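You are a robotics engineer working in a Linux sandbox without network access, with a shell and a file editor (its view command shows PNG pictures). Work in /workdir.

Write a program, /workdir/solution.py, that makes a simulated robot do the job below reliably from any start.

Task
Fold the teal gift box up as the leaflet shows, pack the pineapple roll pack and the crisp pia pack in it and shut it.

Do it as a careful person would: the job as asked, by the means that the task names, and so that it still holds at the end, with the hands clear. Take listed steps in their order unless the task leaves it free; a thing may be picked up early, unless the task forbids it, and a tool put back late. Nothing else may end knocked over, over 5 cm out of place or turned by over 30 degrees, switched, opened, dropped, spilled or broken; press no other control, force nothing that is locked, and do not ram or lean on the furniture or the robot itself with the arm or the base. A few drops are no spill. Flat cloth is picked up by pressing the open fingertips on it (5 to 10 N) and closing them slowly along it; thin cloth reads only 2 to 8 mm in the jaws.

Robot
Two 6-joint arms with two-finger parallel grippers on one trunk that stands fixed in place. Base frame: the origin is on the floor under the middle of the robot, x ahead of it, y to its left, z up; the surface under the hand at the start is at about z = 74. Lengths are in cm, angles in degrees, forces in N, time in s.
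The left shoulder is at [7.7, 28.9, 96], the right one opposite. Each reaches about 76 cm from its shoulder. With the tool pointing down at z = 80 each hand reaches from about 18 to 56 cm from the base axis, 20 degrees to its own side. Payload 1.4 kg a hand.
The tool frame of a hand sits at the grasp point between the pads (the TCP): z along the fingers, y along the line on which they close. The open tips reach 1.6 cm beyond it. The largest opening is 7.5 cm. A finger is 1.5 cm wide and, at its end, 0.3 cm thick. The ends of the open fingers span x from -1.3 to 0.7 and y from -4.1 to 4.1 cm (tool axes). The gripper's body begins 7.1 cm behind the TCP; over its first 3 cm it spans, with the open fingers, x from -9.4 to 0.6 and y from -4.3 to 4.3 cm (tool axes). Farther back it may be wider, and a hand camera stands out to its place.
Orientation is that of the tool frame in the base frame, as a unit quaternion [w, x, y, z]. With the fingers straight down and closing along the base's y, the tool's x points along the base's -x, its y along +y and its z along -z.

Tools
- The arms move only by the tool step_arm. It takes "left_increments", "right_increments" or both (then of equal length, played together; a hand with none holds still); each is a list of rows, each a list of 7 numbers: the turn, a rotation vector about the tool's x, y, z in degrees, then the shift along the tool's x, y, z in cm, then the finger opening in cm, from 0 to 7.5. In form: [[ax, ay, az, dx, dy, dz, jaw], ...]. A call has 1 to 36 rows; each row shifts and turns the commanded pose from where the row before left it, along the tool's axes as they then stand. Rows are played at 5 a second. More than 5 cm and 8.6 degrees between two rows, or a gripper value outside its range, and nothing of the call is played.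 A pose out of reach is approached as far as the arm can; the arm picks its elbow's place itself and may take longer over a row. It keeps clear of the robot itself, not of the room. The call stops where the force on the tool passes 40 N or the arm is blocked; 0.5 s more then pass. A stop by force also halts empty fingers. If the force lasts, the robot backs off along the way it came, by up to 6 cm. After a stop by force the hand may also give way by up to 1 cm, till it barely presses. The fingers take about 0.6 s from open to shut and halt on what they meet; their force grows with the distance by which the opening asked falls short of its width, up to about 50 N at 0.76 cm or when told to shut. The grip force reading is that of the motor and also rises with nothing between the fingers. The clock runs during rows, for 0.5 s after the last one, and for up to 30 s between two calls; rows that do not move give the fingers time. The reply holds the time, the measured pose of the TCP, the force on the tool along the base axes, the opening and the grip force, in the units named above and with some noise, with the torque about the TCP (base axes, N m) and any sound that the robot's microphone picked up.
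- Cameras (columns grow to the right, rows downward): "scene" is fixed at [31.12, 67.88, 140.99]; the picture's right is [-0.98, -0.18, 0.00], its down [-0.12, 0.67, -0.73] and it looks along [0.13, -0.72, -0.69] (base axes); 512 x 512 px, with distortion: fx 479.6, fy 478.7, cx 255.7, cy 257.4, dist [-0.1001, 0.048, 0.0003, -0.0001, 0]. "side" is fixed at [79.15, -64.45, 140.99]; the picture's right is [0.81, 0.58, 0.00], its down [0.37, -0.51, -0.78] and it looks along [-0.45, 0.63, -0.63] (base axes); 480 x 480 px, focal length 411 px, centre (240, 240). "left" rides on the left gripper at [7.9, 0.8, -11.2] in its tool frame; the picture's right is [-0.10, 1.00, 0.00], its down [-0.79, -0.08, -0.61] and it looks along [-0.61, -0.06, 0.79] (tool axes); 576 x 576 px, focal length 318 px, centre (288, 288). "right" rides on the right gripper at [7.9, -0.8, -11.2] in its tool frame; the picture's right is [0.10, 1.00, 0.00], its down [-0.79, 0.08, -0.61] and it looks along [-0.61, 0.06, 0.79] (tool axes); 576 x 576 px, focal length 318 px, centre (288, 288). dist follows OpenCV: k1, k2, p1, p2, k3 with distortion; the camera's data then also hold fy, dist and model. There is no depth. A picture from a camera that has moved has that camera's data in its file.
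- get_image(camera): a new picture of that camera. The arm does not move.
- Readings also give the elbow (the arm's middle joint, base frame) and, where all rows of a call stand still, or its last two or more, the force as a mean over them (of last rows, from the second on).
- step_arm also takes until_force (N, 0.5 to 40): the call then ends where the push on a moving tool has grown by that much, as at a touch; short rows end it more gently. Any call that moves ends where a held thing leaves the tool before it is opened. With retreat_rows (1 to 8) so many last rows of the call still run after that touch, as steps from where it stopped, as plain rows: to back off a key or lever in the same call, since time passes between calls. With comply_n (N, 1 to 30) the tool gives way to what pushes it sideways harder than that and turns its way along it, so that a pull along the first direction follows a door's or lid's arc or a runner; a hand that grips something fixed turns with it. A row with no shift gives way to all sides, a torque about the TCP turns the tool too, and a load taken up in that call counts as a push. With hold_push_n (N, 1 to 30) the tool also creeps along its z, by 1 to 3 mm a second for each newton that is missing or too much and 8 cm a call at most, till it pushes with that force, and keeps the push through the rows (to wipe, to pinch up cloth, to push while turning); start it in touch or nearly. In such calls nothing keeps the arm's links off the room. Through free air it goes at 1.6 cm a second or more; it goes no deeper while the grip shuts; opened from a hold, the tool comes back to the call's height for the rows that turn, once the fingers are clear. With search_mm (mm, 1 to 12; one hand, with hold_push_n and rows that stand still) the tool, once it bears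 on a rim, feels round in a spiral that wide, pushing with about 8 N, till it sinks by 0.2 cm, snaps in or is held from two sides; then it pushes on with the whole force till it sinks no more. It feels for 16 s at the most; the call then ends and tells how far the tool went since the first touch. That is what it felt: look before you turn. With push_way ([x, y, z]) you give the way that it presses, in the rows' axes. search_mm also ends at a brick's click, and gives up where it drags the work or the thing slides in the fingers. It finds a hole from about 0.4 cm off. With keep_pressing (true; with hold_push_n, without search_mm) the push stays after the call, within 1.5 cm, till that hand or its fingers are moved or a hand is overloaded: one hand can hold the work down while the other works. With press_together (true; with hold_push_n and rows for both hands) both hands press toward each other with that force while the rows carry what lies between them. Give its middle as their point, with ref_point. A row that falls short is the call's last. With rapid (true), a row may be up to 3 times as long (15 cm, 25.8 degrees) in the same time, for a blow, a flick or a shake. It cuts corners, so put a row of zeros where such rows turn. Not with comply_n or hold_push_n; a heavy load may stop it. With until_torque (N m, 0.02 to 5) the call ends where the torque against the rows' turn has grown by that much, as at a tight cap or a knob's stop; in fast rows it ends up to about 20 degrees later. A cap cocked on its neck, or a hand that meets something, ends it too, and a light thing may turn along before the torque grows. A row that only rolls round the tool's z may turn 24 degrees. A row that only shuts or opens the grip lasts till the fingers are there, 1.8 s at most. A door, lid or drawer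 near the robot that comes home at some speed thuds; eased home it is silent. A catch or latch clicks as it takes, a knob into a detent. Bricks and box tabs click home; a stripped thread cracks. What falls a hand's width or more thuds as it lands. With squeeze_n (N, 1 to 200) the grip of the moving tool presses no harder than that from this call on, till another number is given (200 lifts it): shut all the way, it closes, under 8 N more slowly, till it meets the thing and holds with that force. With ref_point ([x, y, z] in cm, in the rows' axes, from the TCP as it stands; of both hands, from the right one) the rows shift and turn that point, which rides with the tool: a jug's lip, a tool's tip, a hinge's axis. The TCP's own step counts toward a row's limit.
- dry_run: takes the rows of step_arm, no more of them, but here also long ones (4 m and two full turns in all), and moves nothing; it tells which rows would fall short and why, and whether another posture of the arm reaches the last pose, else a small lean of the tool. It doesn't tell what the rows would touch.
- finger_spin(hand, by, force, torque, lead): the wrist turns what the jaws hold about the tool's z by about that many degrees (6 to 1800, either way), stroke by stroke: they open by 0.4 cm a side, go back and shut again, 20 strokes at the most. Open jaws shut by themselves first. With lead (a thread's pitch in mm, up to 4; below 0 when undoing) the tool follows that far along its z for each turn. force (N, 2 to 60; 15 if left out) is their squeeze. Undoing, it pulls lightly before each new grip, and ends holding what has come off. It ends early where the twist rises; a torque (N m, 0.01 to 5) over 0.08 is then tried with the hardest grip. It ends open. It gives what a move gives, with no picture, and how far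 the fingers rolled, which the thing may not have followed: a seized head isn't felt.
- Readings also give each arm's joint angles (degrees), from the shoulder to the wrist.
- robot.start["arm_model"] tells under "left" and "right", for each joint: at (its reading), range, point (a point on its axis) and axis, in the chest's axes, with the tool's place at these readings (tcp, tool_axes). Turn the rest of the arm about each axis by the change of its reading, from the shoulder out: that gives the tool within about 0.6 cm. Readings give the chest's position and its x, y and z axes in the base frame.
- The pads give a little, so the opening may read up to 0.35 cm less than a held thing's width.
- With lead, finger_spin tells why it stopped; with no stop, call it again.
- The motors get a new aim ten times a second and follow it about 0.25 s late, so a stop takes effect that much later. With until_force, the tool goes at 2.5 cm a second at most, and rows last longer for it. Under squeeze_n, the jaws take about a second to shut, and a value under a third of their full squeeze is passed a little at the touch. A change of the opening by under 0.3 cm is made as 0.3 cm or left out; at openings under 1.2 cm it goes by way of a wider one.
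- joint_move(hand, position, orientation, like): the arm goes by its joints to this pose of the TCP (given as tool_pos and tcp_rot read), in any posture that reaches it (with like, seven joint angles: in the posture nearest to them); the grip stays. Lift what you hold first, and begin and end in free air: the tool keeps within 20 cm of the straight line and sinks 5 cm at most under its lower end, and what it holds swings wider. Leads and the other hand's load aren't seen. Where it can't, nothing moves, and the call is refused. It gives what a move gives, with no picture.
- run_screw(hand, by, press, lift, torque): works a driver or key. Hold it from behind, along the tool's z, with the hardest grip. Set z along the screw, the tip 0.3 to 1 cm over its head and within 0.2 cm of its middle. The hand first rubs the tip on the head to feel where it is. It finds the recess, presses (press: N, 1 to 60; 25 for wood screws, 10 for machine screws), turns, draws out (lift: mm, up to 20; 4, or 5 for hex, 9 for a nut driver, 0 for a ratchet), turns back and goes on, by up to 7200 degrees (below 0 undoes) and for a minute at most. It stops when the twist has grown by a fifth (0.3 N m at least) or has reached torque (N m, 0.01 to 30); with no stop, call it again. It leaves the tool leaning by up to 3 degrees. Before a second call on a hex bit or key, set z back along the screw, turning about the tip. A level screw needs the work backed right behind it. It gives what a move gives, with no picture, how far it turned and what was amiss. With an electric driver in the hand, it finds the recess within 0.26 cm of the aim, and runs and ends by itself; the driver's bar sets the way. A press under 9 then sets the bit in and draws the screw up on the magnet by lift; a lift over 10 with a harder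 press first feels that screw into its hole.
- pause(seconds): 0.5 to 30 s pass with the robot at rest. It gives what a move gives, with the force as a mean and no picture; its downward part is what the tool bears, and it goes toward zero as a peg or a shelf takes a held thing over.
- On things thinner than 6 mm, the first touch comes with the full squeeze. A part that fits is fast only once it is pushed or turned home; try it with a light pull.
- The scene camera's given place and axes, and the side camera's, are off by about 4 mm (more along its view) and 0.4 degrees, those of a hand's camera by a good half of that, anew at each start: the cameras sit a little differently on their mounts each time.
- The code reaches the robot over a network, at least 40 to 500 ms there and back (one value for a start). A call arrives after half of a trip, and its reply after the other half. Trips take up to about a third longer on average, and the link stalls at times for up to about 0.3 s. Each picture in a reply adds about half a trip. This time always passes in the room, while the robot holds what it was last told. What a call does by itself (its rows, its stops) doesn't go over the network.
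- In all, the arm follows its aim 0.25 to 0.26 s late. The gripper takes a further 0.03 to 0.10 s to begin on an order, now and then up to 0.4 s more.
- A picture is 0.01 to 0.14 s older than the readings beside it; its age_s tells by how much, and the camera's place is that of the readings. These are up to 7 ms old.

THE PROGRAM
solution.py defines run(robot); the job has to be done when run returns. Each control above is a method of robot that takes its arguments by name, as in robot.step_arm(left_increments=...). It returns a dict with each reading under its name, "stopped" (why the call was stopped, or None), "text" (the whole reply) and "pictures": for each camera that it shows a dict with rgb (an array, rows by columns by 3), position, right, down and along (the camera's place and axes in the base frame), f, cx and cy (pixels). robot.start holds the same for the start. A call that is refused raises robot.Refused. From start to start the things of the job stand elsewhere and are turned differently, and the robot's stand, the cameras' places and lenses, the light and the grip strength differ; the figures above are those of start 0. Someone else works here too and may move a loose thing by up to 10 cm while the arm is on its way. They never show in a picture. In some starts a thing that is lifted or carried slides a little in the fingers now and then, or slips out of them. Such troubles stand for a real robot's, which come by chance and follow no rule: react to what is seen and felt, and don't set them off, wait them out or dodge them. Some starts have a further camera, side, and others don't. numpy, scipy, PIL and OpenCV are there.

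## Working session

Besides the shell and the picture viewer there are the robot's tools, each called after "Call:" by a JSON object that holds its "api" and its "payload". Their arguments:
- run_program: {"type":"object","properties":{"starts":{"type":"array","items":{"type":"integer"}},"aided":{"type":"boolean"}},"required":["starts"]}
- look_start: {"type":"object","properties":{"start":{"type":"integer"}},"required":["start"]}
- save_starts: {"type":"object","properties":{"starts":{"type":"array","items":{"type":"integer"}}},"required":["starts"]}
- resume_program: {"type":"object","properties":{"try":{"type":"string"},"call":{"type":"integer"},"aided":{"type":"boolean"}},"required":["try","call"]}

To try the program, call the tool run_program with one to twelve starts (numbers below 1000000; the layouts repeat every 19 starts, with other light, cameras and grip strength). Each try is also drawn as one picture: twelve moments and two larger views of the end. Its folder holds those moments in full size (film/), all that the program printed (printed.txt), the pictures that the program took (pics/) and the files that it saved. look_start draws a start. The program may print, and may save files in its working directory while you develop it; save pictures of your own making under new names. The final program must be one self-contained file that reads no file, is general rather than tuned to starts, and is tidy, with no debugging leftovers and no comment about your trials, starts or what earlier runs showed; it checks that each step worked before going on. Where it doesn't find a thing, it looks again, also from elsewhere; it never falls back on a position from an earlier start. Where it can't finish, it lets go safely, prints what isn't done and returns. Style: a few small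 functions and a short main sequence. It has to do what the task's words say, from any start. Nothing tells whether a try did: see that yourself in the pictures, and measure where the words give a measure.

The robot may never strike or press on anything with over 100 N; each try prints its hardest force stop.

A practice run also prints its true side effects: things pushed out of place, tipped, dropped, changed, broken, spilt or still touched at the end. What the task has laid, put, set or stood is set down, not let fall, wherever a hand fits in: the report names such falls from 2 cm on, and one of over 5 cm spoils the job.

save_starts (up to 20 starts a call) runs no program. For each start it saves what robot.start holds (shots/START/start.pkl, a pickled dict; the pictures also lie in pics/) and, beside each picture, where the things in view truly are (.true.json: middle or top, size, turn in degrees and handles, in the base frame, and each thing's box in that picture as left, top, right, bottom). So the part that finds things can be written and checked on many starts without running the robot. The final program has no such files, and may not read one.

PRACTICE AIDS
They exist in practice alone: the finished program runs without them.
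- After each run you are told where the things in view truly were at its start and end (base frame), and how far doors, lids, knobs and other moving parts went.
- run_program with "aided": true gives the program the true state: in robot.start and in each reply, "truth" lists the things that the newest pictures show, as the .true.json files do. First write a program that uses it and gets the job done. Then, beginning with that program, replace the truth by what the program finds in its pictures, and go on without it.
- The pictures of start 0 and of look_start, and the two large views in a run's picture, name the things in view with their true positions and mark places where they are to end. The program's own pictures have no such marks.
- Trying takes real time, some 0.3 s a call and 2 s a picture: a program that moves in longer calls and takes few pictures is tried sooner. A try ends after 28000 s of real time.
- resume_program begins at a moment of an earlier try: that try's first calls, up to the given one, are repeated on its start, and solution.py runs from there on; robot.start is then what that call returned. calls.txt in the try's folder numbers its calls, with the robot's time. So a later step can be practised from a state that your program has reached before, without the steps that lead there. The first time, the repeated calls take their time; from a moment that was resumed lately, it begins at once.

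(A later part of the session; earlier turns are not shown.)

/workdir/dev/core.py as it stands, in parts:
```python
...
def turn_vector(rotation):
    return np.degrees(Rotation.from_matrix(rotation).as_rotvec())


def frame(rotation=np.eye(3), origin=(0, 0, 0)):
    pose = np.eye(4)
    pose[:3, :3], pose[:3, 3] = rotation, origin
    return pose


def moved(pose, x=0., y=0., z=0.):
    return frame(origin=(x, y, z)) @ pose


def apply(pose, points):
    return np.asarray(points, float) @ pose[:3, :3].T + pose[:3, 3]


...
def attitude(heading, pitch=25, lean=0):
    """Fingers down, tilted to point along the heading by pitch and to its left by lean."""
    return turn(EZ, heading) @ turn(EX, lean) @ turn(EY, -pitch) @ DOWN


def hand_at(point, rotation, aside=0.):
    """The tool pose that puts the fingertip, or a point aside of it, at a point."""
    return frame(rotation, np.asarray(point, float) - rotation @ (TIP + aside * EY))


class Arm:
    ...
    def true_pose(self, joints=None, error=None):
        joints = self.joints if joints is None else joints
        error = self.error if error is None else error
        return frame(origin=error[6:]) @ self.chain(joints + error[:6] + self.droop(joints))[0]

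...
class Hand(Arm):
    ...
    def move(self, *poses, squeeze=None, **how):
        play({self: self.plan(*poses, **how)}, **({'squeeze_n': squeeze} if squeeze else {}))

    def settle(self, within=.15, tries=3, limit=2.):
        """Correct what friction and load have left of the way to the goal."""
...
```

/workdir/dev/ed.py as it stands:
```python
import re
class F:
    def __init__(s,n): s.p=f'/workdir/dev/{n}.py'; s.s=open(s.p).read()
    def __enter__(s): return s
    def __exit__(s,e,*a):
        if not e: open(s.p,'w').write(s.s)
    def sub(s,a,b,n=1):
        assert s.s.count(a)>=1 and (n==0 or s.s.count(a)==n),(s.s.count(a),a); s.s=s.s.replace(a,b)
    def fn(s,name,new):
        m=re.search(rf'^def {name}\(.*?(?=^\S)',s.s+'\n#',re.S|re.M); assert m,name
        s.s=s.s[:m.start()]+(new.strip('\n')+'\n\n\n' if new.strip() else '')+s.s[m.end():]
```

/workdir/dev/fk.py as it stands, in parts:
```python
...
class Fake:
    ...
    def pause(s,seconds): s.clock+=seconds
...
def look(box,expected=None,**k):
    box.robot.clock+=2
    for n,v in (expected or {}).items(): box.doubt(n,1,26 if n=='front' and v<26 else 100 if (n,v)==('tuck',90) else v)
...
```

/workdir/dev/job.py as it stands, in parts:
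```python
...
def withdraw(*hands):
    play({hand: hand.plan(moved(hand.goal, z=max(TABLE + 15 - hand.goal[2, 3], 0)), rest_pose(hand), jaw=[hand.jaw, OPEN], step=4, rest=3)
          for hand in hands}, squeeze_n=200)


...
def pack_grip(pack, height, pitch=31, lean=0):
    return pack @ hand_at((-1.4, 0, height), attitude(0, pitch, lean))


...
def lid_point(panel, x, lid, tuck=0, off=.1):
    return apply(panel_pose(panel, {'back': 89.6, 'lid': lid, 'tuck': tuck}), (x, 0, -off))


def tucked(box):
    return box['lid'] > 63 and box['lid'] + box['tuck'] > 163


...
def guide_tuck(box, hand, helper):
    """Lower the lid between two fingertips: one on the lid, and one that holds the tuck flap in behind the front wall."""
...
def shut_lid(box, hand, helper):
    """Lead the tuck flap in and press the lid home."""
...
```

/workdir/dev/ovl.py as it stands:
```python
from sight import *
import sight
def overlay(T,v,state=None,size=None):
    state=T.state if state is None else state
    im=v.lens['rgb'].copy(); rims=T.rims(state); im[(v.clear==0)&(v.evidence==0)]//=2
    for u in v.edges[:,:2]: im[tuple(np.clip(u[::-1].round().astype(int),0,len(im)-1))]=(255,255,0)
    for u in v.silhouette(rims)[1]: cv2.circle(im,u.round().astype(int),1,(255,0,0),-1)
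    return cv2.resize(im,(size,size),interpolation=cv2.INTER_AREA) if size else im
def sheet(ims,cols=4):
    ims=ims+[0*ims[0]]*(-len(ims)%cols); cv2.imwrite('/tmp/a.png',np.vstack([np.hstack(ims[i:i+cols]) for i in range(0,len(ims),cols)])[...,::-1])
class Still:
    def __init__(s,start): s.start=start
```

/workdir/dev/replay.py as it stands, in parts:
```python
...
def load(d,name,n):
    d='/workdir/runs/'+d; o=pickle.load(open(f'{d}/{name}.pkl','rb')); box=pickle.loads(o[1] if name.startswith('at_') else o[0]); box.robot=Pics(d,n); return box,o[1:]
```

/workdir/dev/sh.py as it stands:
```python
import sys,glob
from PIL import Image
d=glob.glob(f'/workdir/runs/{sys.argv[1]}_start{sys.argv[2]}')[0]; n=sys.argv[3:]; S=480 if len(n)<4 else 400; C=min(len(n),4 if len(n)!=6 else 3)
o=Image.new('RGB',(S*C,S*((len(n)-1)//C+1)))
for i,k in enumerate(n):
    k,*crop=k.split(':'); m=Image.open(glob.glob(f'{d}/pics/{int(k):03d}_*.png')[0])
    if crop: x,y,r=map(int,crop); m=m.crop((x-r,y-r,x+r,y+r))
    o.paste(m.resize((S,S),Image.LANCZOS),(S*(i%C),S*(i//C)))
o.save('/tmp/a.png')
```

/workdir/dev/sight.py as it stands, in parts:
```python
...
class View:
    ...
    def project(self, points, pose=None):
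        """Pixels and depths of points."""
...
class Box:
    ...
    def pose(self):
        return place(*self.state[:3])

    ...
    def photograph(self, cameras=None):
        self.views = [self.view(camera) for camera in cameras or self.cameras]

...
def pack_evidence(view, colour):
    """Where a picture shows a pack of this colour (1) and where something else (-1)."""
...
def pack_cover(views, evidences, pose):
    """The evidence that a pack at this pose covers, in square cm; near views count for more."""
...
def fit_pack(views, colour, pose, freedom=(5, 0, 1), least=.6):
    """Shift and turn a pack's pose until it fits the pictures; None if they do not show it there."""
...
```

View /tmp/a.png

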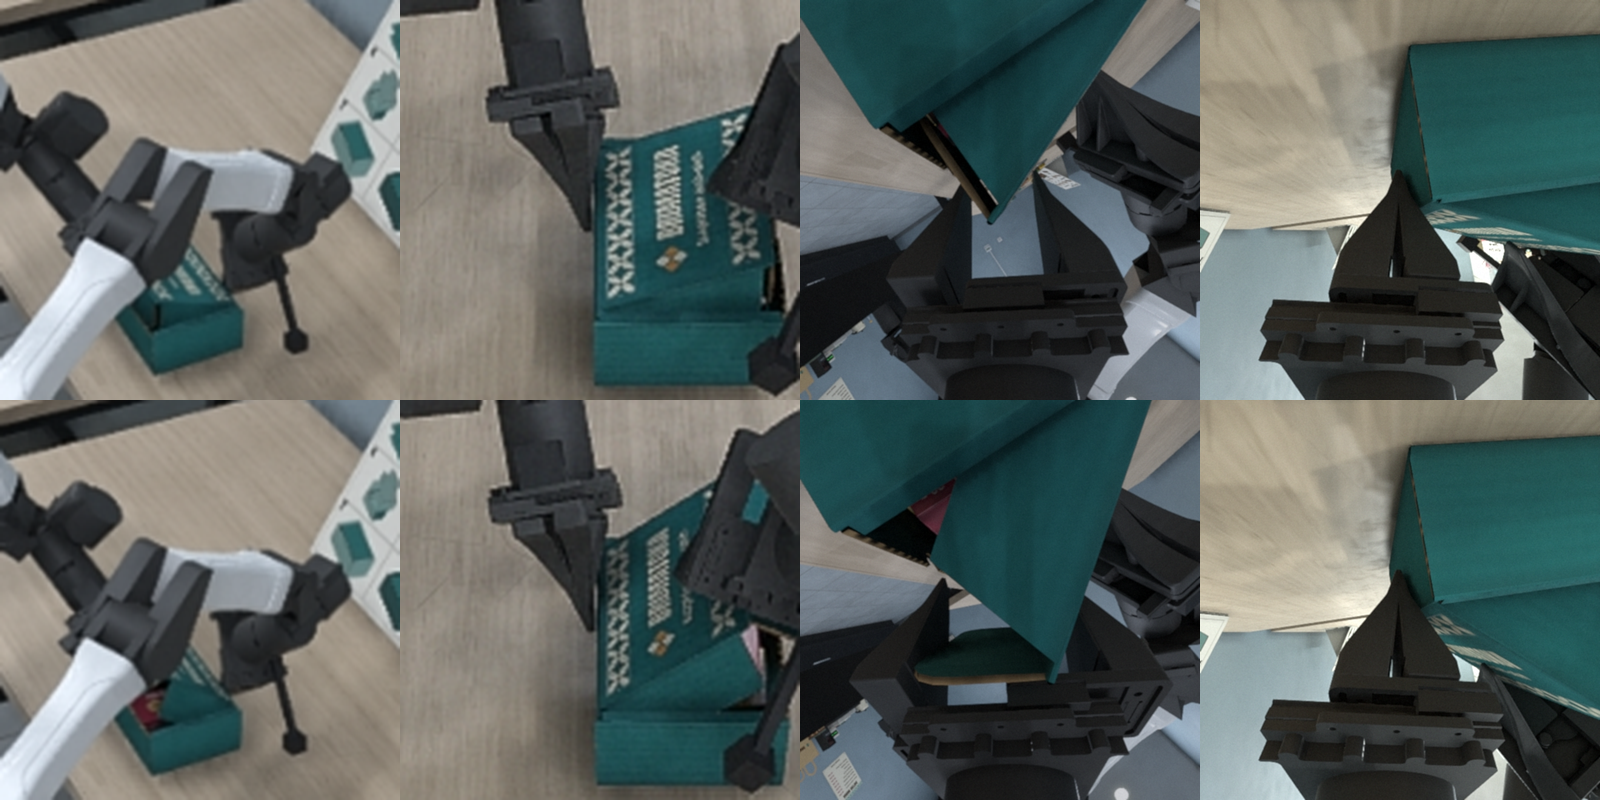

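```bash
cd /workdir && cat > /tmp/e.py <<'E'
from ed import *
with F('job') as f:
    f.fn('shut_lid','''def shut_lid(box, hand, helper):
    """Lead the tuck flap in and press the lid home."""
    def at(lid, lean=-10, jaw=6., off=.1):
        return box.pose @ hand_at(lid_point('lid', 19.3, lid, off=off), attitude(-90, 52, lean), jaw / 2)

    if tucked(box):
        hand.move(at(box['lid'], -20, off=6), at(box['lid'], -20, off=1), jaw=6, squeeze=200)
    else:
        guide_tuck(box, hand, helper)
        hand.move(at(73, 20, 4.4), at(78, 7, 5.2), jaw=[4.4, 5.2], push=-3 * EZ, step=.3, swing=3, rest=3)
        box.look({'lid': 77, 'tuck': 98})
    if tucked(box):
        hand.move(at(max(box['lid'], 84), -5), at(91), jaw=6, push=[-5 * EZ, -8 * EZ], step=.4, swing=3)
        hand.settle(.2, 1)
        box.robot.pause(seconds=20)
    hand.move(moved(hand.goal, z=2), moved(hand.goal, z=7), step=1)
    helper.move(moved(helper.goal, x=2), moved(helper.goal, 2, 14 * helper.sign, 5))
    withdraw(hand, helper)
    box.look({'lid': 88, 'tuck': 90} if tucked(box) else {'lid': 50, 'tuck': 68})
''')
E
dev/py /tmp/e.py && dev/py dev/fk.py 14 | grep -v '{}$' | tail
```

```text
(no output)
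```

Call:
{"api": "resume_program", "payload": {"try": "097_start14", "call": 644, "aided": true}}

```text
start 14: the program ran to its end; ended at 1075 s after 86 calls; force stops 0; side effects: none; picture: runs/103_start14/film.png
truly, at the start (base frame, cm): teal gift box middle [43.9, 5.6, 74.1], turned -108.0 degrees; pineapple roll pack middle [61.5, 30.3, 74.9], turned -22.0 degrees; teal gift box inside top [44.3, 5.5, 74.3], turned -108.0 degrees; crisp pia pack middle [43.2, -22.9, 74.9], turned 22.0 degrees; teal gift box right front ear middle [32.2, -1.7, 74.1], turned to -0.0 degrees (shut 90.0, open 0.0); teal gift box right inner wall middle [38.2, -11.6, 74.1], turned to 0.0 degrees (shut 90.0, open 0.0); teal gift box right wall top middle [39.3, -8.4, 74.1], turned to 0.0 degrees (shut 90.0, open 0.0); teal gift box right outer wall middle [40.3, -5.2, 74.1], turned to -0.0 degrees (shut 90.0, open 0.0); teal gift box front wall middle [35.4, 8.4, 74.1], turned to 0.0 degrees (shut 90.0, open 0.0); teal gift box right back ear middle [49.0, -7.2, 74.1], turned to 0.0 degrees (shut 90.0, open 0.0); teal gift box back wall middle [52.4, 2.8, 74.1], turned to -0.0 degrees (shut 90.0, open 0.0); teal gift box left front ear middle [38.8, 18.5, 74.1], turned to -0.0 degrees (shut 90.0, open 0.0); teal gift box right lid wing middle [57.9, -8.9, 74.1], turned to 0.0 degrees (shut 90.0, open 0.0); teal gift box left outer wall middle [47.5, 16.5, 74.1], turned to -0.0 degrees (shut 90.0, open 0.0); teal gift box left inner wall middle [49.5, 22.9, 74.1], turned to 0.0 degrees (shut 90.0, open 0.0); teal gift box lid middle [60.8, 0.1, 74.1], turned to -0.0 degrees (shut 90.0, open 0.0)
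truly, at the end (base frame, cm): teal gift box left wall top middle [43.4, 10.2, 80.3], turned to 81.0 degrees (shut 90.0, open 0.0); teal gift box left outer wall middle [43.4, 10.6, 77.2], turned to 89.6 degrees (shut 90.0, open 0.0); teal gift box left inner wall middle [43.3, 9.8, 77.4], turned to 98.2 degrees (shut 90.0, open 0.0); teal gift box left lid wing middle [43.3, 9.2, 77.8], turned to 94.5 degrees (shut 90.0, open 0.0); teal gift box right wall top middle [42.9, -5.8, 80.3], turned to 80.4 degrees (shut 90.0, open 0.0); teal gift box right outer wall middle [42.9, -6.1, 77.2], turned to 89.6 degrees (shut 90.0, open 0.0); teal gift box right inner wall middle [42.9, -5.4, 77.4], turned to 98.9 degrees (shut 90.0, open 0.0); teal gift box lid middle [43.1, 2.2, 80.0], turned to 91.1 degrees (shut 90.0, open 0.0); teal gift box front wall middle [37.2, 2.4, 77.2], turned to 89.2 degrees (shut 90.0, open 0.0); teal gift box back wall middle [48.9, 2.0, 77.2], turned to 91.2 degrees (shut 90.0, open 0.0)
truly, parts that move: teal gift box right front ear turns from 90 (shut) to 0 (open) degrees: -0 at the start, -0 to -0 on the way, -0 at the end; teal gift box right inner wall turns from 90 (shut) to 0 (open) degrees: 0 at the start, 0 to 98.9 on the way, 98.9 at the end; teal gift box right wall top turns from 90 (shut) to 0 (open) degrees: 0 at the start, 0 to 80.4 on the way, 80.4 at the end; teal gift box right outer wall turns from 90 (shut) to 0 (open) degrees: -0 at the start, -0 to 89.6 on the way, 89.6 at the end; teal gift box front wall turns from 90 (shut) to 0 (open) degrees: 0 at the start, 0 to 89.5 on the way, 89.2 at the end; teal gift box right back ear turns from 90 (shut) to 0 (open) degrees: 0 at the start, 0 to 0 on the way, 0 at the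 end; teal gift box back wall turns from 90 (shut) to 0 (open) degrees: -0 at the start, -0 to 91.3 on the way, 91.2 at the end; teal gift box left front ear turns from 90 (shut) to 0 (open) degrees: -0 at the start, -0 to -0 on the way, -0 at the end
```

```bash
cd /workdir && tail -22 runs/103_start14/log.txt | cut -c1-200; ls runs/103_start14/pics | tail -8 | tr '\n' ' '; ls runs/103_start14/film
```

```text
  697 1026.5 shut_lid>guide_tuck:581 L at [-2.3  0.2 10.3] err [-0.5  0.1 -0.3] w 4.29/2 F [-5.  1.  3.] gap 2.5
      true [43.6  1.7  3.   0. ] tk=111
  699 1028.0 shut_lid>guide_tuck:581 L at [-2.   0.1 10.4] err [-0.2  0.1 -0.2] w 4.29/2 F [-6.  3.  3.] gap 2.6
      true [43.6  1.7  3.   0. ] tk=115
#701 shut_lid>guide_tuck:582 [42.8  2.1  1.6] d[-0.7  0.2  0.6] q0.80 lid=55/52 LW=93. RW=92/95 tk=122?/116
  705 1032.5 shut_lid>guide_tuck:580 L at [-3.1  0.2  8.2] err [ 0.   0.2 -0.1] w 4.29/1 F [-2.  1.  4.] gap 1.4
      true [43.3  2.2 -1.   0. ] lid=64 tk=117
#707 shut_lid>guide_tuck:582 [42.8  2.5 -0.5] d[-0.5  0.3  0.5] q0.82 lid=68/64 LW=93. RW=92/95 tk=114?/117
  711 1037.9 close_box>shut_lid:596 L at [-3.2 -0.1  8.1] err [ 0.6 -0.2  0.4] w 5.07/1 F [-3.  0.  3.] gap 2.6
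      true [43.3  2.2 -1.   0. ] lid=69 tk=103
#713 close_box>shut_lid:597 [42.7  2.5 -0.5] d[-0.6  0.3  0.5] q0.75 lid=71. LW=93. RW=92/95 tk=98?/103
  717 1042.5 close_box>shut_lid:599 L at [-4.1  0.5  6.4] err [ 0.3  0.5 -0.5] w 5.97/0 F [-3.  1.  7.] gap 3.7
      true [43.2  2.2 -1.   0. ] lid=91 tk=88
  719 1044.0 close_box>shut_lid:600 L at [-4.8  0.3  6.7] err [-0.4  0.3 -0.3] w 5.97/0 F [-1.  1.  2.] gap 2.0
      true [43.2  2.2 -1.   0. ] 
  722 1067.9 close_box>shut_lid:602 L at [-4.6  0.  13.7] err [-0.1  0.  -0.2] w 5.97/0 F [ 0.  0. -3.] gap 1.7
      true [43.1  2.2 -2.   0. ] 
  724 1070.4 close_box>shut_lid:603 R at [  9.  -16.7   8.2] err [ 0.1 -0.7 -0.3] w 0.00/43 F [ 0. -0. -1.] gap 1.6
      true [43.1  2.2 -2.   0. ] 
  726 1073.7 shut_lid>withdraw:57 L at [-9.  22.7 23. ] err [-0.1  0.3  0. ] w 7.47/0 F [ 0. -1. -2.] gap 0.9 R at [ -8.7 -27.7  23.1] err [-0.3 -0.1  0.1] w 7.50/0 F [ 2. -0.  1.] gap 0.5
#727 close_box>shut_lid:605 [42.6  2.5 -1.3] d[-0.5  0.3  0.7] q0.59 lid=106/91 LW=93. RW=92/95 tk=79/88
== end after call 730 t=1073.7
786_scene.json 786_scene.png 787_right.json 787_right.png 788_left.json 788_left.png 789_side.json 789_side.png 00_947s.png
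01_947s.png
02_959s.png
03_988s.png
04_1002s.png
05_1015s.png
06_1015s.png
07_1029s.png
08_1033s.png
09_1038s.png
10_1074s.png
11_1075s.png
```

```bash
cd /workdir && python3 dev/sh.py 103 14 786:250:280:60 789:270:270:60 788 787
```

```text
(no output)
```

View /tmp/a.png

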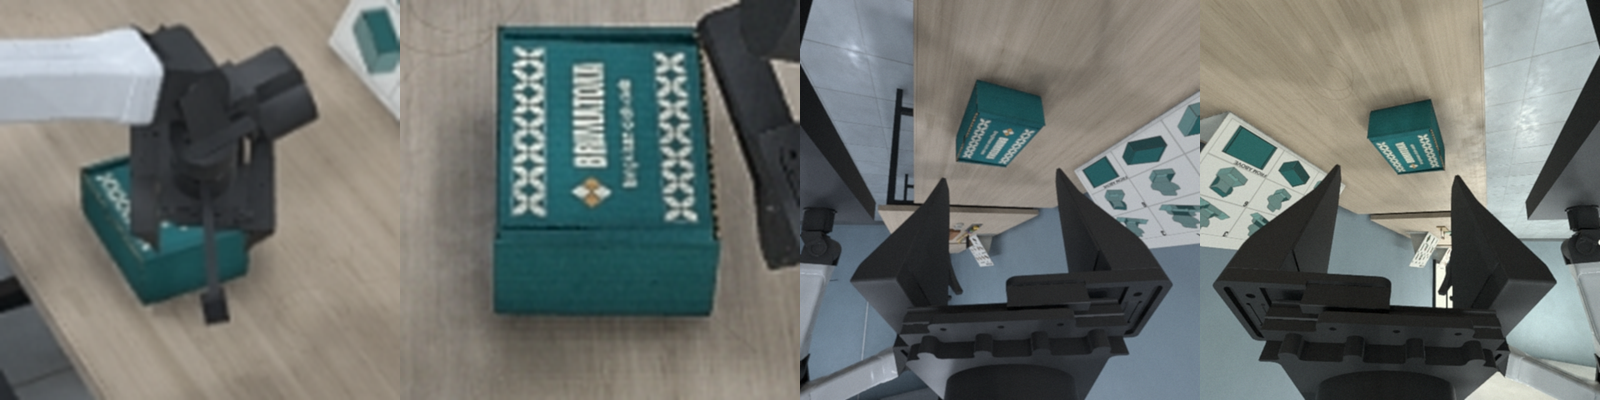

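```bash
cd /workdir; cat dev/lg; ls -d runs/095_*; dev/lg 095 fold_ears 2>/dev/null | grep -E "start|sweep_ear|nudge|fold_ears" | cut -c1-175 | head -50
```

```text
#!/bin/bash
# dev/lg RUN [from-step]: looks and stops of all starts of a run
for d in /workdir/runs/$1_start*; do echo "--- ${d##*_}"; sed -n "/^== ${2:-survey}/,\$p" $d/log.txt | grep -E '^[#!=]' | grep -vE "${3:-survey:}" | sed -E 's/ after call / @/; s/\[ +/[/g; s/ +/ /g; s/^(#[0-9]+) [a-z_<>]*>/\1 /' | cut -c1-190; done
runs/095_start12
runs/095_start14
runs/095_start15
runs/095_start7
--- start12
--- start14
== fold_ears @281 t=442.7
#301 sweep_ear:393 [41.3 0.2 4.2] d[-0.6 0.3 0.2] q0.90 F=71 B=84. LFe=-13 RFe=-6/-10 LBe=-14. RBe=84?/88 LI=15 RI=14. lid=-1/-4 LW=14/4
#313 sweep_ear:393 [41.1 0.3 4.2] d[-0.6 0.3 0.2] q0.88 F=78. B=84. LFe=-13 RFe=80?/84 LBe=-14. RBe=84/88 LI=15 RI=14. lid=-2. LW=14/4
#321 nudge_front:405 [41.1 0.5 4.6] d[-0.6 0.5 0.6] q0.82 F=89. B=84. LFe=-12 RFe=80/84 LBe=-14. RBe=84/88 LI=15 RI=14 LW=13/4
#330 fold_ears:417 [40.8 0.1 4.7] d[-0.7 0.1 0.7] q0.84 F=89 B=83 LFe=-12. RFe=80/84 LBe=-14. RBe=85/88 LI=15. RI=14. LW=13.
#350 sweep_ear:393 [40.8 0.2 5. ] d[-0.6 0.2 0. ] q0.84 F=89 B=82. LFe=-13. RFe=80/84 LBe=82?/88 RBe=85/88 LI=15. RI=14 LW=13.
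#362 sweep_ear:393 [40.8 0.2 5.2] d[-0.6 0.3 0.2] q0.87 F=77 B=82. LFe=81?/84 RFe=80/84 LBe=82/88 RBe=85/88 LI=15. RI=14 LW=13.
#370 nudge_front:405 [40.7 0.3 4.8] d[-0.7 0.4 -0.2] q0.86 F=90. B=81. LFe=81/84 RFe=80/84 LBe=83/88 RBe=84/88 LI=15 RI=14 LW=12.
#379 fold_ears:417 [40.8 0.2 5.1] d[-0.6 0.3 0.1] q0.85 F=89 B=81 LFe=81/84 RFe=80/84 LBe=83/88 RBe=84/88 LI=15. RI=14. LW=13.
--- start15
--- start7
```

```bash
cd /workdir && sed -n '/== fill/,/== fold_wings/p' runs/097_start14/log.txt | cut -c1-170
```

```text
== fill after call 532 t=749.4
#536 put_pack>seek_pack:114 find_pack yellow [37.3 39.2 74.  -0.8] true [38.  39.4 74.9  0.   0. ]
  537 757.3 put_pack>take_pack:139 L at [-3.2 38.   3.8] err [-0.6 -0.1 -0.2] w 7.50/0 F [-0.  0.  2.] gap 0.5
  538 758.5 put_pack>take_pack:140 L at [-2.4 38.2  4.1] err [0.2 0.2 0.1] w 7.50/0 F [-2. -2.  2.] gap 1.1
  539 759.6 put_pack>take_pack:140 L at [-2.4 38.2  4.1] err [0.2 0.1 0.1] w 7.50/0 F [-2. -2.  1.] gap 0.3
#540 put_pack>take_pack:142 fit_pack yellow [37.3 39.8 74.  -0. ] true [38.  39.4 74.9  0.   0. ]
  541 761.7 put_pack>take_pack:144 L at [-2.9 38.8  0.5] err [-0.3  0.   0. ] w 7.50/0 F [0. 0. 2.] gap 0.6
  542 762.9 put_pack>take_pack:145 L at [-2.2 38.7  0.6] err [0.3 0.  0.1] w 7.50/0 F [-2.  0.  3.] gap 0.7
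  543 764.2 take_pack>grip_gently:127 L at [-2.2 38.8  0.6] err [0.4 0.  0.1] w 5.79/0 F [-1. -0.  2.] gap 0.7
  544 766.0 take_pack>grip_gently:128 L at [-2.2 38.8  0.7] err [0.4 0.1 0.2] w 4.64/2 F [0. 0. 1.] gap 0.7
! #544 take_pack>grip_gently:128 stopped in row 2 (left hand): the held thing left the tool; the commanded pose is now the measured one []
  545 766.9 take_pack>grip_gently:128 R at [ -9.4 -27.8  19.7] err [-0.1  0.  -0.3] w 0.00/39 F [-2. -0. -2.] gap 0.5
  546 772.7 fill>put_pack:464 L at [-1.3  0.2  8.3] err [-0.1  0.2  0.3] w 4.64/2 F [-3.  4.  0.] gap 1.1
  547 773.9 fill>put_pack:465 L at [-1.1 -0.5  8.2] err [ 0.1 -0.5  0.2] w 4.64/1 F [-1.  2. -0.] gap 0.9
  548 775.0 fill>put_pack:465 L at [-1.2 -0.   7.9] err [-0.  -0.  -0.1] w 4.64/2 F [-0.  0.  1.] gap 1.8
#549 fill>put_pack:466 [41.3  1.3  4.3] d[-0.6  0.2  0.3] q0.52 F=90. B=87/90 LFe=85/90 RFe=83/90 LBe=83 RBe=81 LO=91. LT=84/81 LI=106/98 RO=96/90 RT=4/80 RI=53/99 LW=18/
  553 779.4 fill>put_pack:467 L at [-1.3  0.1  2. ] err [-0.2  0.1  0.2] w 4.64/2 F [-0. -0.  2.] gap 1.2
  554 781.0 fill>put_pack:468 L at [-1.2  0.2  0.9] err [-0.4  0.2  0.2] w 4.64/2 F [-1.  0.  3.] gap 1.6
  555 782.7 fill>put_pack:469 L at [-1.4  0.3  0.5] err [-0.5  0.3 -0.2] w 6.44/0 F [1. 0. 2.] gap 1.1
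  556 785.9 fill>put_pack:470 L at [-4.4 15.9 13. ] err [ 0.  -0.1  0. ] w 6.44/0 F [ 3. -3.  0.] gap 0.3
  557 789.0 put_pack>withdraw:52 L at [-5.3 26.2 20. ] err [ 0. -0.  0.] w 0.00/43 F [-2. -1. -2.] gap 0.2
#558 fill>put_pack:472 [41.3  1.4  4. ] d[-0.6  0.3  0. ] q0.47 F=90. B=87/90 LFe=85/90 RFe=83/90 LBe=83 RBe=81 LO=91. LT=84/81 LI=105/98 RO=96/90 RT=4/80 RI=53/99 LW=18/
#565 put_pack>seek_pack:114 find_pack red [ 37.8 -39.7  74.    0. ] true [ 38.1 -40.   74.9   0.    0. ]
  566 797.1 put_pack>take_pack:139 R at [ -8.  -40.6   3.8] err [-0.2  0.  -0.2] w 7.45/0 F [1. 1. 2.] gap 0.6
  567 798.3 put_pack>take_pack:140 R at [ -7.5 -40.7   4. ] err [ 0.2 -0.   0. ] w 7.45/0 F [ 3. -1.  0.] gap 0.5
  568 799.5 put_pack>take_pack:140 R at [ -7.5 -40.8   4.1] err [ 0.2 -0.1  0.1] w 7.45/0 F [ 1.  1. -3.] gap 1.2
#569 put_pack>take_pack:142 fit_pack red [ 37.6 -40.1  74.    0. ] true [ 38.1 -40.   74.9   0.    0. ]
  570 801.6 put_pack>take_pack:144 R at [ -8.2 -41.    0.4] err [-0.2  0.  -0.1] w 7.45/0 F [-0.  0.  3.] gap 0.5
  571 803.0 take_pack>grip_gently:127 R at [ -8.1 -41.    0.4] err [-0.1  0.1 -0.1] w 5.76/0 F [-0.  0.  2.] gap 0.6
  572 804.6 take_pack>grip_gently:128 R at [ -8.1 -41.    0.5] err [-0.1  0.1 -0. ] w 5.11/4 F [ 0. -0.  1.] gap 0.6
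! #572 take_pack>grip_gently:128 stopped in row 2 (right hand): the held thing left the tool; the commanded pose is now the measured one []
  573 805.6 take_pack>grip_gently:128 L at [-5.5 26.1 20. ] err [-0. -0.  0.] w 0.00/43 F [-2. -1. -1.] gap 0.2
! #573 take_pack>grip_gently:128 stopped in row 1 (right hand): the held thing left the tool; the commanded pose is now the measured one []
  574 806.6 take_pack>grip_gently:128 R at [ -8.1 -41.    0.5] err [-0.1  0.1 -0. ] w 5.11/4 F [ 0. -0.  2.] gap 0.6
  575 812.6 fill>put_pack:464 R at [-1.2 -0.2  8.2] err [ 0.  -0.2  0.2] w 5.11/4 F [-4. -4.  0.] gap 0.9
  576 813.7 fill>put_pack:465 R at [-1.1  0.3  8.3] err [0.1 0.3 0.3] w 5.11/4 F [-0.  1.  1.] gap 1.2
  577 815.0 fill>put_pack:465 R at [-1.2 -0.3  7.8] err [ 0.  -0.3 -0.2] w 5.11/4 F [-0.  0.  1.] gap 1.1
#578 fill>put_pack:466 [41.3  1.5  3.8] d[-0.6  0.4 -0.2] q0.32 F=89. B=87/90 LFe=85/90 RFe=83/90 LBe=83 RBe=81 LO=90. LT=84/81 LI=105/98 RO=96/90 RT=4/80 RI=53/99 lid=4/
  582 819.0 fill>put_pack:467 R at [-1.2 -0.2  3.6] err [-0.1 -0.2  0. ] w 5.11/4 F [-0.  0.  1.] gap 1.0
  583 820.5 fill>put_pack:468 R at [-1.1 -0.3  2.5] err [-0.2 -0.4 -0. ] w 5.11/3 F [0. 1. 2.] gap 1.4
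  584 822.3 fill>put_pack:469 R at [-1.1 -0.3  2.4] err [-0.2 -0.3 -0.1] w 6.42/0 F [-1. -0.  2.] gap 1.3
  585 825.3 fill>put_pack:470 R at [ -4.4 -16.1  13. ] err [ 0.1 -0.1 -0. ] w 6.42/0 F [2. 2. 0.] gap 0.4
  586 828.3 put_pack>withdraw:52 R at [ -9.1 -27.9  20.2] err [0.1 0.  0.2] w 0.00/41 F [-4.  2. -2.] gap 0.1
#587 fill>put_pack:472 [41.3  1.4  4. ] d[-0.6  0.3  0. ] q0.37 F=89. B=86/90 LFe=85/90 RFe=83/90 LBe=83 RBe=80 LO=90. LT=84/81 LI=105/98 RO=96/90 RT=4/80 RI=53/99 lid=4/
== fold_wings after call 590 t=828.3
```

```bash
cd /workdir; cat dev/replay.py dev/fk.py | cut -c1-260
```

```text
"""offline: a robot that serves a run's pictures from a given picture number on"""
import pickle,json,glob,sys
from job import *
from ovl import overlay,sheet
np.set_printoptions(precision=2,suppress=True,linewidth=220)
class Pics:
    def __init__(s,d,n): s.d,s.n=d,n
    def get_image(s,camera):
        f=next(f for f in sorted(glob.glob(f'{s.d}/pics/*_{camera}.png'),key=lambda f:int(f.split('/')[-1].split('_')[0])) if int(f.split('/')[-1].split('_')[0])>=s.n)
        s.n=int(f.split('/')[-1].split('_')[0])+1; p=json.load(open(f[:-3]+'json')); p['rgb']=cv2.imread(f)[...,::-1].copy(); return {'pictures':{camera:p}}
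def load(d,name,n):
    d='/workdir/runs/'+d; o=pickle.load(open(f'{d}/{name}.pkl','rb')); box=pickle.loads(o[1] if name.startswith('at_') else o[0]); box.robot=Pics(d,n); return box,o[1:]
"""dev/py dev/fk.py [layouts]: runs job.STEPS on a kinematic stand-in with random arm errors"""
import sys,pickle,glob,json,traceback
from geo import between
import job,sight
from job import *
np.set_printoptions(precision=1,suppress=True,linewidth=220)
def caller(): return next((f'{f.name}:{f.lineno}' for f in traceback.extract_stack()[::-1] if f.filename.endswith('job.py') and not f.name.startswith('<')),'')
class Fake:
    Refused=RuntimeError
    def __init__(s,n,seed):
        s.start=pickle.load(open(f'/workdir/shots/{n}/start.pkl','rb')); s.T={t['name']:t for f in glob.glob(f'/workdir/shots/{n}/pics/*.true.json') for t in json.load(open(f))['things']}
        L=Hand(s,'left'); s.H=dict(left=L,right=L.other); s.cmd={k:H.sent for k,H in s.H.items()}; s.q={k:H.joints for k,H in s.H.items()}; s.w={}; s.clock=0; rng=np.random.default_rng(seed); s.held=None; s.squeeze=200
        s.packs={c:place(*s.T[m]['centre'][:2],s.T[m]['yaw']) for c,m in PACKS.items()}
        for H in s.H.values():
            e=np.r_[np.clip(rng.normal(size=6),-2,2)*[.7,.2,.4,3.2,1.6,2],0,0,0]; H.error=e; e[6:]=H.reading[:3,3]-H.true_pose()[:3,3]+rng.normal(size=3)*.3; H.rebase()
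    def warn(s,k,v): s.w.setdefault(caller()+' '+k,round(float(v),1))
    def pause(s,seconds): s.clock+=seconds
    def step_arm(s,**kw):
        r={'stopped':None,'text':'heard: click, click'}; s.squeeze=kw.get('squeeze_n',s.squeeze); N=0
        for k,H in s.H.items():
            rows=kw.get(k+'_increments',[]); N=max(N,len(rows))
            for i,row in enumerate(rows):
                assert 0<=row[6]<=7.5
                s.cmd[k]=s.cmd[k]@frame(turn(row[:3],1),row[3:6]); s.q[k],m=H.invert(s.cmd[k],s.q[k]); cam=apply(s.cmd[k],(7.9,0,-11.2)); j5=H.chain(s.q[k])[2][3]
                if m>1: s.warn(k[0]+' MISS J%d'%(np.minimum(s.q[k]-H.low,H.high-s.q[k]).argmin()+1),m)
                if cam[0]<19 and cam[2]<88 and abs(cam[1])<30: s.warn(k[0]+' CAM',cam[0])
                if j5[0]<19.5 and j5[1]*H.sign<33: s.warn(k[0]+' WRIST',j5[0])
            if rows and (gap(H.true_pose(H.aim),H.goal)[0]>.25 or gap(H.true_pose(H.aim),H.goal)[1]>5) and 'survey' not in caller(): s.warn(k[0]+' off %.1f'%gap(H.true_pose(H.aim),H.goal)[0],gap(H.true_pose(H.aim),H.goal)[1])
            if rows and H.true_pose(H.aim)[2,3]<90 and apply(H.true_pose(H.aim),(8.7,0,-12.2))[2]<75.5: s.warn(k[0]+' camlow',apply(H.true_pose(H.aim),(8.7,0,-12.2))[2]-74)
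            T=H.chain(H.aim)[0]; x,y,z,w=Rotation.from_matrix(T[:3,:3]).as_quat(); width=H.jaw
            if H.jaw<5.2:
                near=[c for c,p in s.packs.items() if s.held==(k,c) or np.linalg.norm(p[:3,3]-H.true_pose(H.aim)[:3,3])<3.5]; width=max(.2,H.jaw) if s.squeeze>9 else 6
                if near and H.jaw>3: s.held=k,near[0]; width=5; s.packs[near[0]]=place(*apply(H.true_pose(H.aim),TIP)[:2]+(1.4,0),0)
            elif s.held and s.held[0]==k: s.held=None
            r.update({k+'_tool_pos':T[:3,3],k+'_tcp_rot':[w,x,y,z],k+'_joint angles':np.insert(H.aim,2,0),k+'_width':width,k+'_gripper_force':3})
        L,R=s.H.values()
        if gap(L.goal,R.goal)[0]<22:
            d=between(L.goal,L.jaw,R.goal,R.jaw)
            if d<2: s.warn('hands',d)
        s.clock+=.2*N+.8; return r
def look(box,expected=None,**k):
    box.robot.clock+=2
    for n,v in (expected or {}).items(): box.doubt(n,1,26 if n=='front' and v<26 else 100 if (n,v)==('tuck',90) else v)
Hand.level=lambda *a:None; Box.look=look; Box.photograph=lambda *a:None; Box.fits=lambda b:True; Box.search=lambda *a:None; Box.calibrate_hands=lambda *a,**k:None
def insist(box,task,done,action,*hands,tries=4):
    for _ in range(2):
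        if done(): return
        action(box,*hands)
    if not done(): print('  not done:',task)
job.insist=insist
def one(n,seed):
    F=Fake(n,seed); box=Box(F,F.H.values()); t=F.T['teal gift box']; job.find_pack=lambda v,c,*a,**k:F.packs[c]; job.fit_pack=lambda v,c,p,*a,**k:p; job.finger_mount=lambda v,m:m
    def search(*a): box.state[:3]=*t['centre'][:2],t['yaw']+90
    box.search=search; box.view=lambda *a:type('V',(),{'camera':''})
    for f,_ in job.STEPS:
        try: f(box,*F.H.values())
        except Trouble as e: print('  STOP',[f'{t.name}:{t.lineno}' for t in traceback.extract_tb(e.__traceback__) if t.filename.endswith('job.py')][-1],e); break
    print(n,f't={F.clock:.0f}','dq4',[round(float(H.error[3])) for H in F.H.values()],F.w,flush=True)
if __name__=='__main__':
    from multiprocessing import Pool
    Pool(2).starmap(one,[(n%19,n) for n in (map(int,sys.argv[1:]) if len(sys.argv)>1 else range(19))])
```

```bash
cd /workdir && ls runs/097_start14/pics/*.png | sed 's/.*\///; s/.png//' | sort -n | awk -F_ '$1>560 && $1<650' | tr '\n' ' '; sed -n '549,552p' runs/097_start14/calls.txt; ls runs/097_start14/pics | grep true | head -3; cat dev/ovl.py | cut -c1-220
```

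```text
562_side 564_side 566_side 568_side 570_side 580_scene 581_right 582_left 583_side 584_scene 585_right 586_left 587_side 591_left 600_scene 601_right 602_left 603_side 609_scene 610_right 611_left 612_side 613_scene 614_right 615_left 616_side 620_right 629_scene 630_right 631_left 632_side 638_scene 639_right 640_left 641_side 647_scene 648_right 649_left 549 775.2 s get_image
550 775.6 s get_image
551 776.0 s get_image
552 776.4 s get_image
from sight import *
import sight
def overlay(T,v,state=None,size=None):
    state=T.state if state is None else state
    im=v.lens['rgb'].copy(); rims=T.rims(state); im[(v.clear==0)&(v.evidence==0)]//=2
    for u in v.edges[:,:2]: im[tuple(np.clip(u[::-1].round().astype(int),0,len(im)-1))]=(255,255,0)
    for u in v.silhouette(rims)[1]: cv2.circle(im,u.round().astype(int),1,(255,0,0),-1)
    return cv2.resize(im,(size,size),interpolation=cv2.INTER_AREA) if size else im
def sheet(ims,cols=4):
    ims=ims+[0*ims[0]]*(-len(ims)%cols); cv2.imwrite('/tmp/a.png',np.vstack([np.hstack(ims[i:i+cols]) for i in range(0,len(ims),cols)])[...,::-1])
class Still:
    def __init__(s,start): s.start=start
```

```bash
cd /workdir && cat > /tmp/t.py <<'E'
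from replay import *
ims=[]
def show(p,b): q=np.linalg.inv(b)@p; return np.r_[q[:3,3],turn_vector(q[:3,:3])].round(1)
for pre,pic,side,c,inb in ('pre549',600,'left','yellow',0),('pre578',629,'right','red',0),('pre558',609,'left','yellow',.3),('pre587',638,'right','red',2.1):
    box,_=load('097_start14',pre,pic); box.fixed=set(); box.filled=False; box.photograph(); H=box.hands[side]
    exp=box.pose@frame(origin=(0,0,inb)) if inb else H.true_pose()@np.linalg.inv(pack_grip(np.eye(4),.5))
    print(c,'expected',show(exp,box.pose))
    for name,V in ('own',[v for v in box.views if v.camera==side]),('all',box.views):
        for fr in (0,),(0,2),(0,2,4),(5,0,1):
            p=fit_pack(V,c,exp,fr,least=-1); 
            if p is None: print(name,fr,None); continue
            cv=pack_cover(V,[pack_evidence(v,c) for v in V],p); print(' ',name,fr,show(p,box.pose),round(cv.sum(),1),round(cv.sum()/abs(cv).sum(),2))
    for v in box.views:
        im=v.lens['rgb'].copy(); px=v.project(apply(exp,PACK_CORNERS))[0]; cv2.polylines(im,[cv2.convexHull(px.astype(np.int32))],True,(0,255,0))
        m=np.clip(px.mean(0),100,len(im)-100).astype(int); r=100 if v.camera!=side or inb else 0
        ims.append(cv2.resize(im[m[1]-r:m[1]+r,m[0]-r:m[0]+r] if r else im,(300,300)))
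sheet(ims)
E
dev/py /tmp/t.py
```

```text
yellow expected [ 0.2 -0.   7.4 -0.1  0.1 -0.1]
  own (0,) [-0.5 -0.   7.4 -0.1  0.1 -0.1] 50.8 0.76
  own (0, 2) [ 0.6 -0.   6.4 -0.1  0.1 -0.1] 62.3 0.99
  own (0, 2, 4) [ 0.7 -0.   6.4 -0.1 -0.7 -0.1] 62.7 0.99
  own (5, 0, 1) [-0.5  0.1  7.4 -0.1  0.1  4.3] 51.4 0.78
  all (0,) [-0.5 -0.   7.4 -0.1  0.1 -0.1] 69.4 0.75
  all (0, 2) [ 0.1 -0.   6.9 -0.1  0.1 -0.1] 77.4 0.85
  all (0, 2, 4) [-0.  -0.   6.9 -0.1  1.3 -0.1] 76.7 0.85
  all (5, 0, 1) [-0.4  0.4  7.4 -0.1  0.1  7.1] 70.1 0.78
red expected [ 0.2 -0.3  7.3 -0.4 -0.1  0.1]
  own (0,) [ 0.1 -0.3  7.3 -0.4 -0.1  0.1] 63.8 0.98
  own (0, 2) [ 0.3 -0.3  7.1 -0.4 -0.1  0.1] 64.9 1.0
  own (0, 2, 4) [ 0.2 -0.3  7.1 -0.4  0.7  0.1] 64.7 1.0
  own (5, 0, 1) [ 0.1 -0.3  7.3 -0.4 -0.1  0.1] 63.8 0.98
  all (0,) [ 0.1 -0.3  7.3 -0.4 -0.1  0.1] 80.2 0.87
  all (0, 2) [ 0.3 -0.3  7.1 -0.4 -0.1  0.1] 81.1 0.88
  all (0, 2, 4) [ 0.3 -0.3  7.1 -0.4 -0.1  0.1] 81.1 0.88
  all (5, 0, 1) [ 0.1 -0.3  7.3 -0.4 -0.1  0.1] 80.2 0.87
yellow expected [0.  0.  0.3 0.  0.  0. ]
own (0,) None
own (0, 2) None
own (0, 2, 4) None
own (5, 0, 1) None
all (0,) None
  all (0, 2) [ 1.  -0.   1.1  0.   0.   0. ] 10.2 0.19
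  all (0, 2, 4) [ 0.8 -0.   1.3  0.   6.5  0. ] 10.3 0.19
all (5, 0, 1) None
red expected [0.  0.  2.1 0.  0.  0. ]
  own (0,) [1.  0.  2.1 0.  0.  0. ] 9.3 0.5
  own (0, 2) [1.  0.  2.2 0.  0.  0. ] 9.3 0.51
  own (0, 2, 4) [ 1.   0.   2.2 -0.   1.1  0. ] 9.4 0.53
  own (5, 0, 1) [1.  0.7 2.1 0.  0.  1.8] 9.8 0.54
  all (0,) [0.5 0.  2.1 0.  0.  0. ] 24.1 0.45
  all (0, 2) [0.1 0.  2.7 0.  0.  0. ] 27.8 0.51
  all (0, 2, 4) [0.1 0.  2.7 0.  1.6 0. ] 27.9 0.51
  all (5, 0, 1) [ 0.5 -0.9  2.1  0.   0.   0. ] 27.1 0.5
```

View /tmp/a.png

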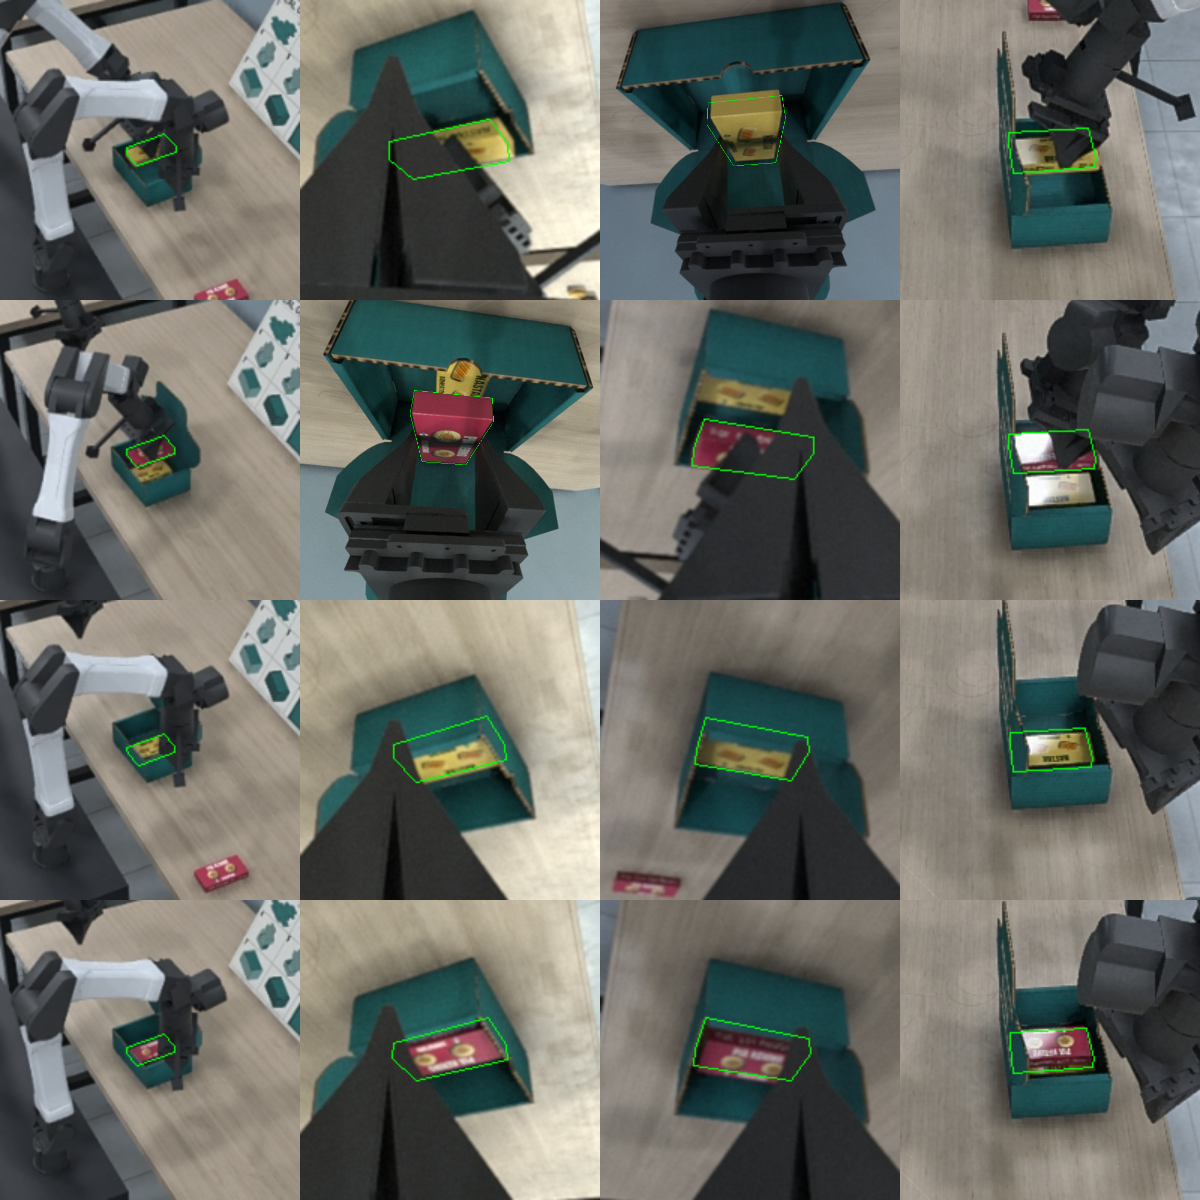

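```bash
cd /workdir; grep -h "^!" runs/09*/log.txt runs/10*/log.txt | grep -v "held thing" | cut -c1-330 | sort | uniq | head -20
```

```text
! #213 pry>lever:198 None ["right hand out of reach, approached as far as the arm can: row 5 (row 5: the arm would meet the robot's body; short by 0.9 cm and 1.0 degrees)"]
! #248 pry>lever:198 None ["right hand out of reach, approached as far as the arm can: row 5 (row 5: the arm would meet the robot's body; short by 0.9 cm and 2.0 degrees)"]
! #262 pry>back_off:43 None ["right hand out of reach, approached as far as the arm can: row 2 (row 2: the arm would meet the robot's body; short by 1.7 cm and 4.0 degrees)"]
! #273 raise_walls>twist_wall:342 None ["right hand out of reach, approached as far as the arm can: row 1 (row 1: the arm can't take that pose from this posture; short by 0.0 cm and 4.0 degrees)"]
! #517 fold_sides>roll_side:443 stopped in row 1 (right hand): the force on the tool passed its limit at 40 N (the readings are from after the stop); the commanded pose is now the measured one []
```

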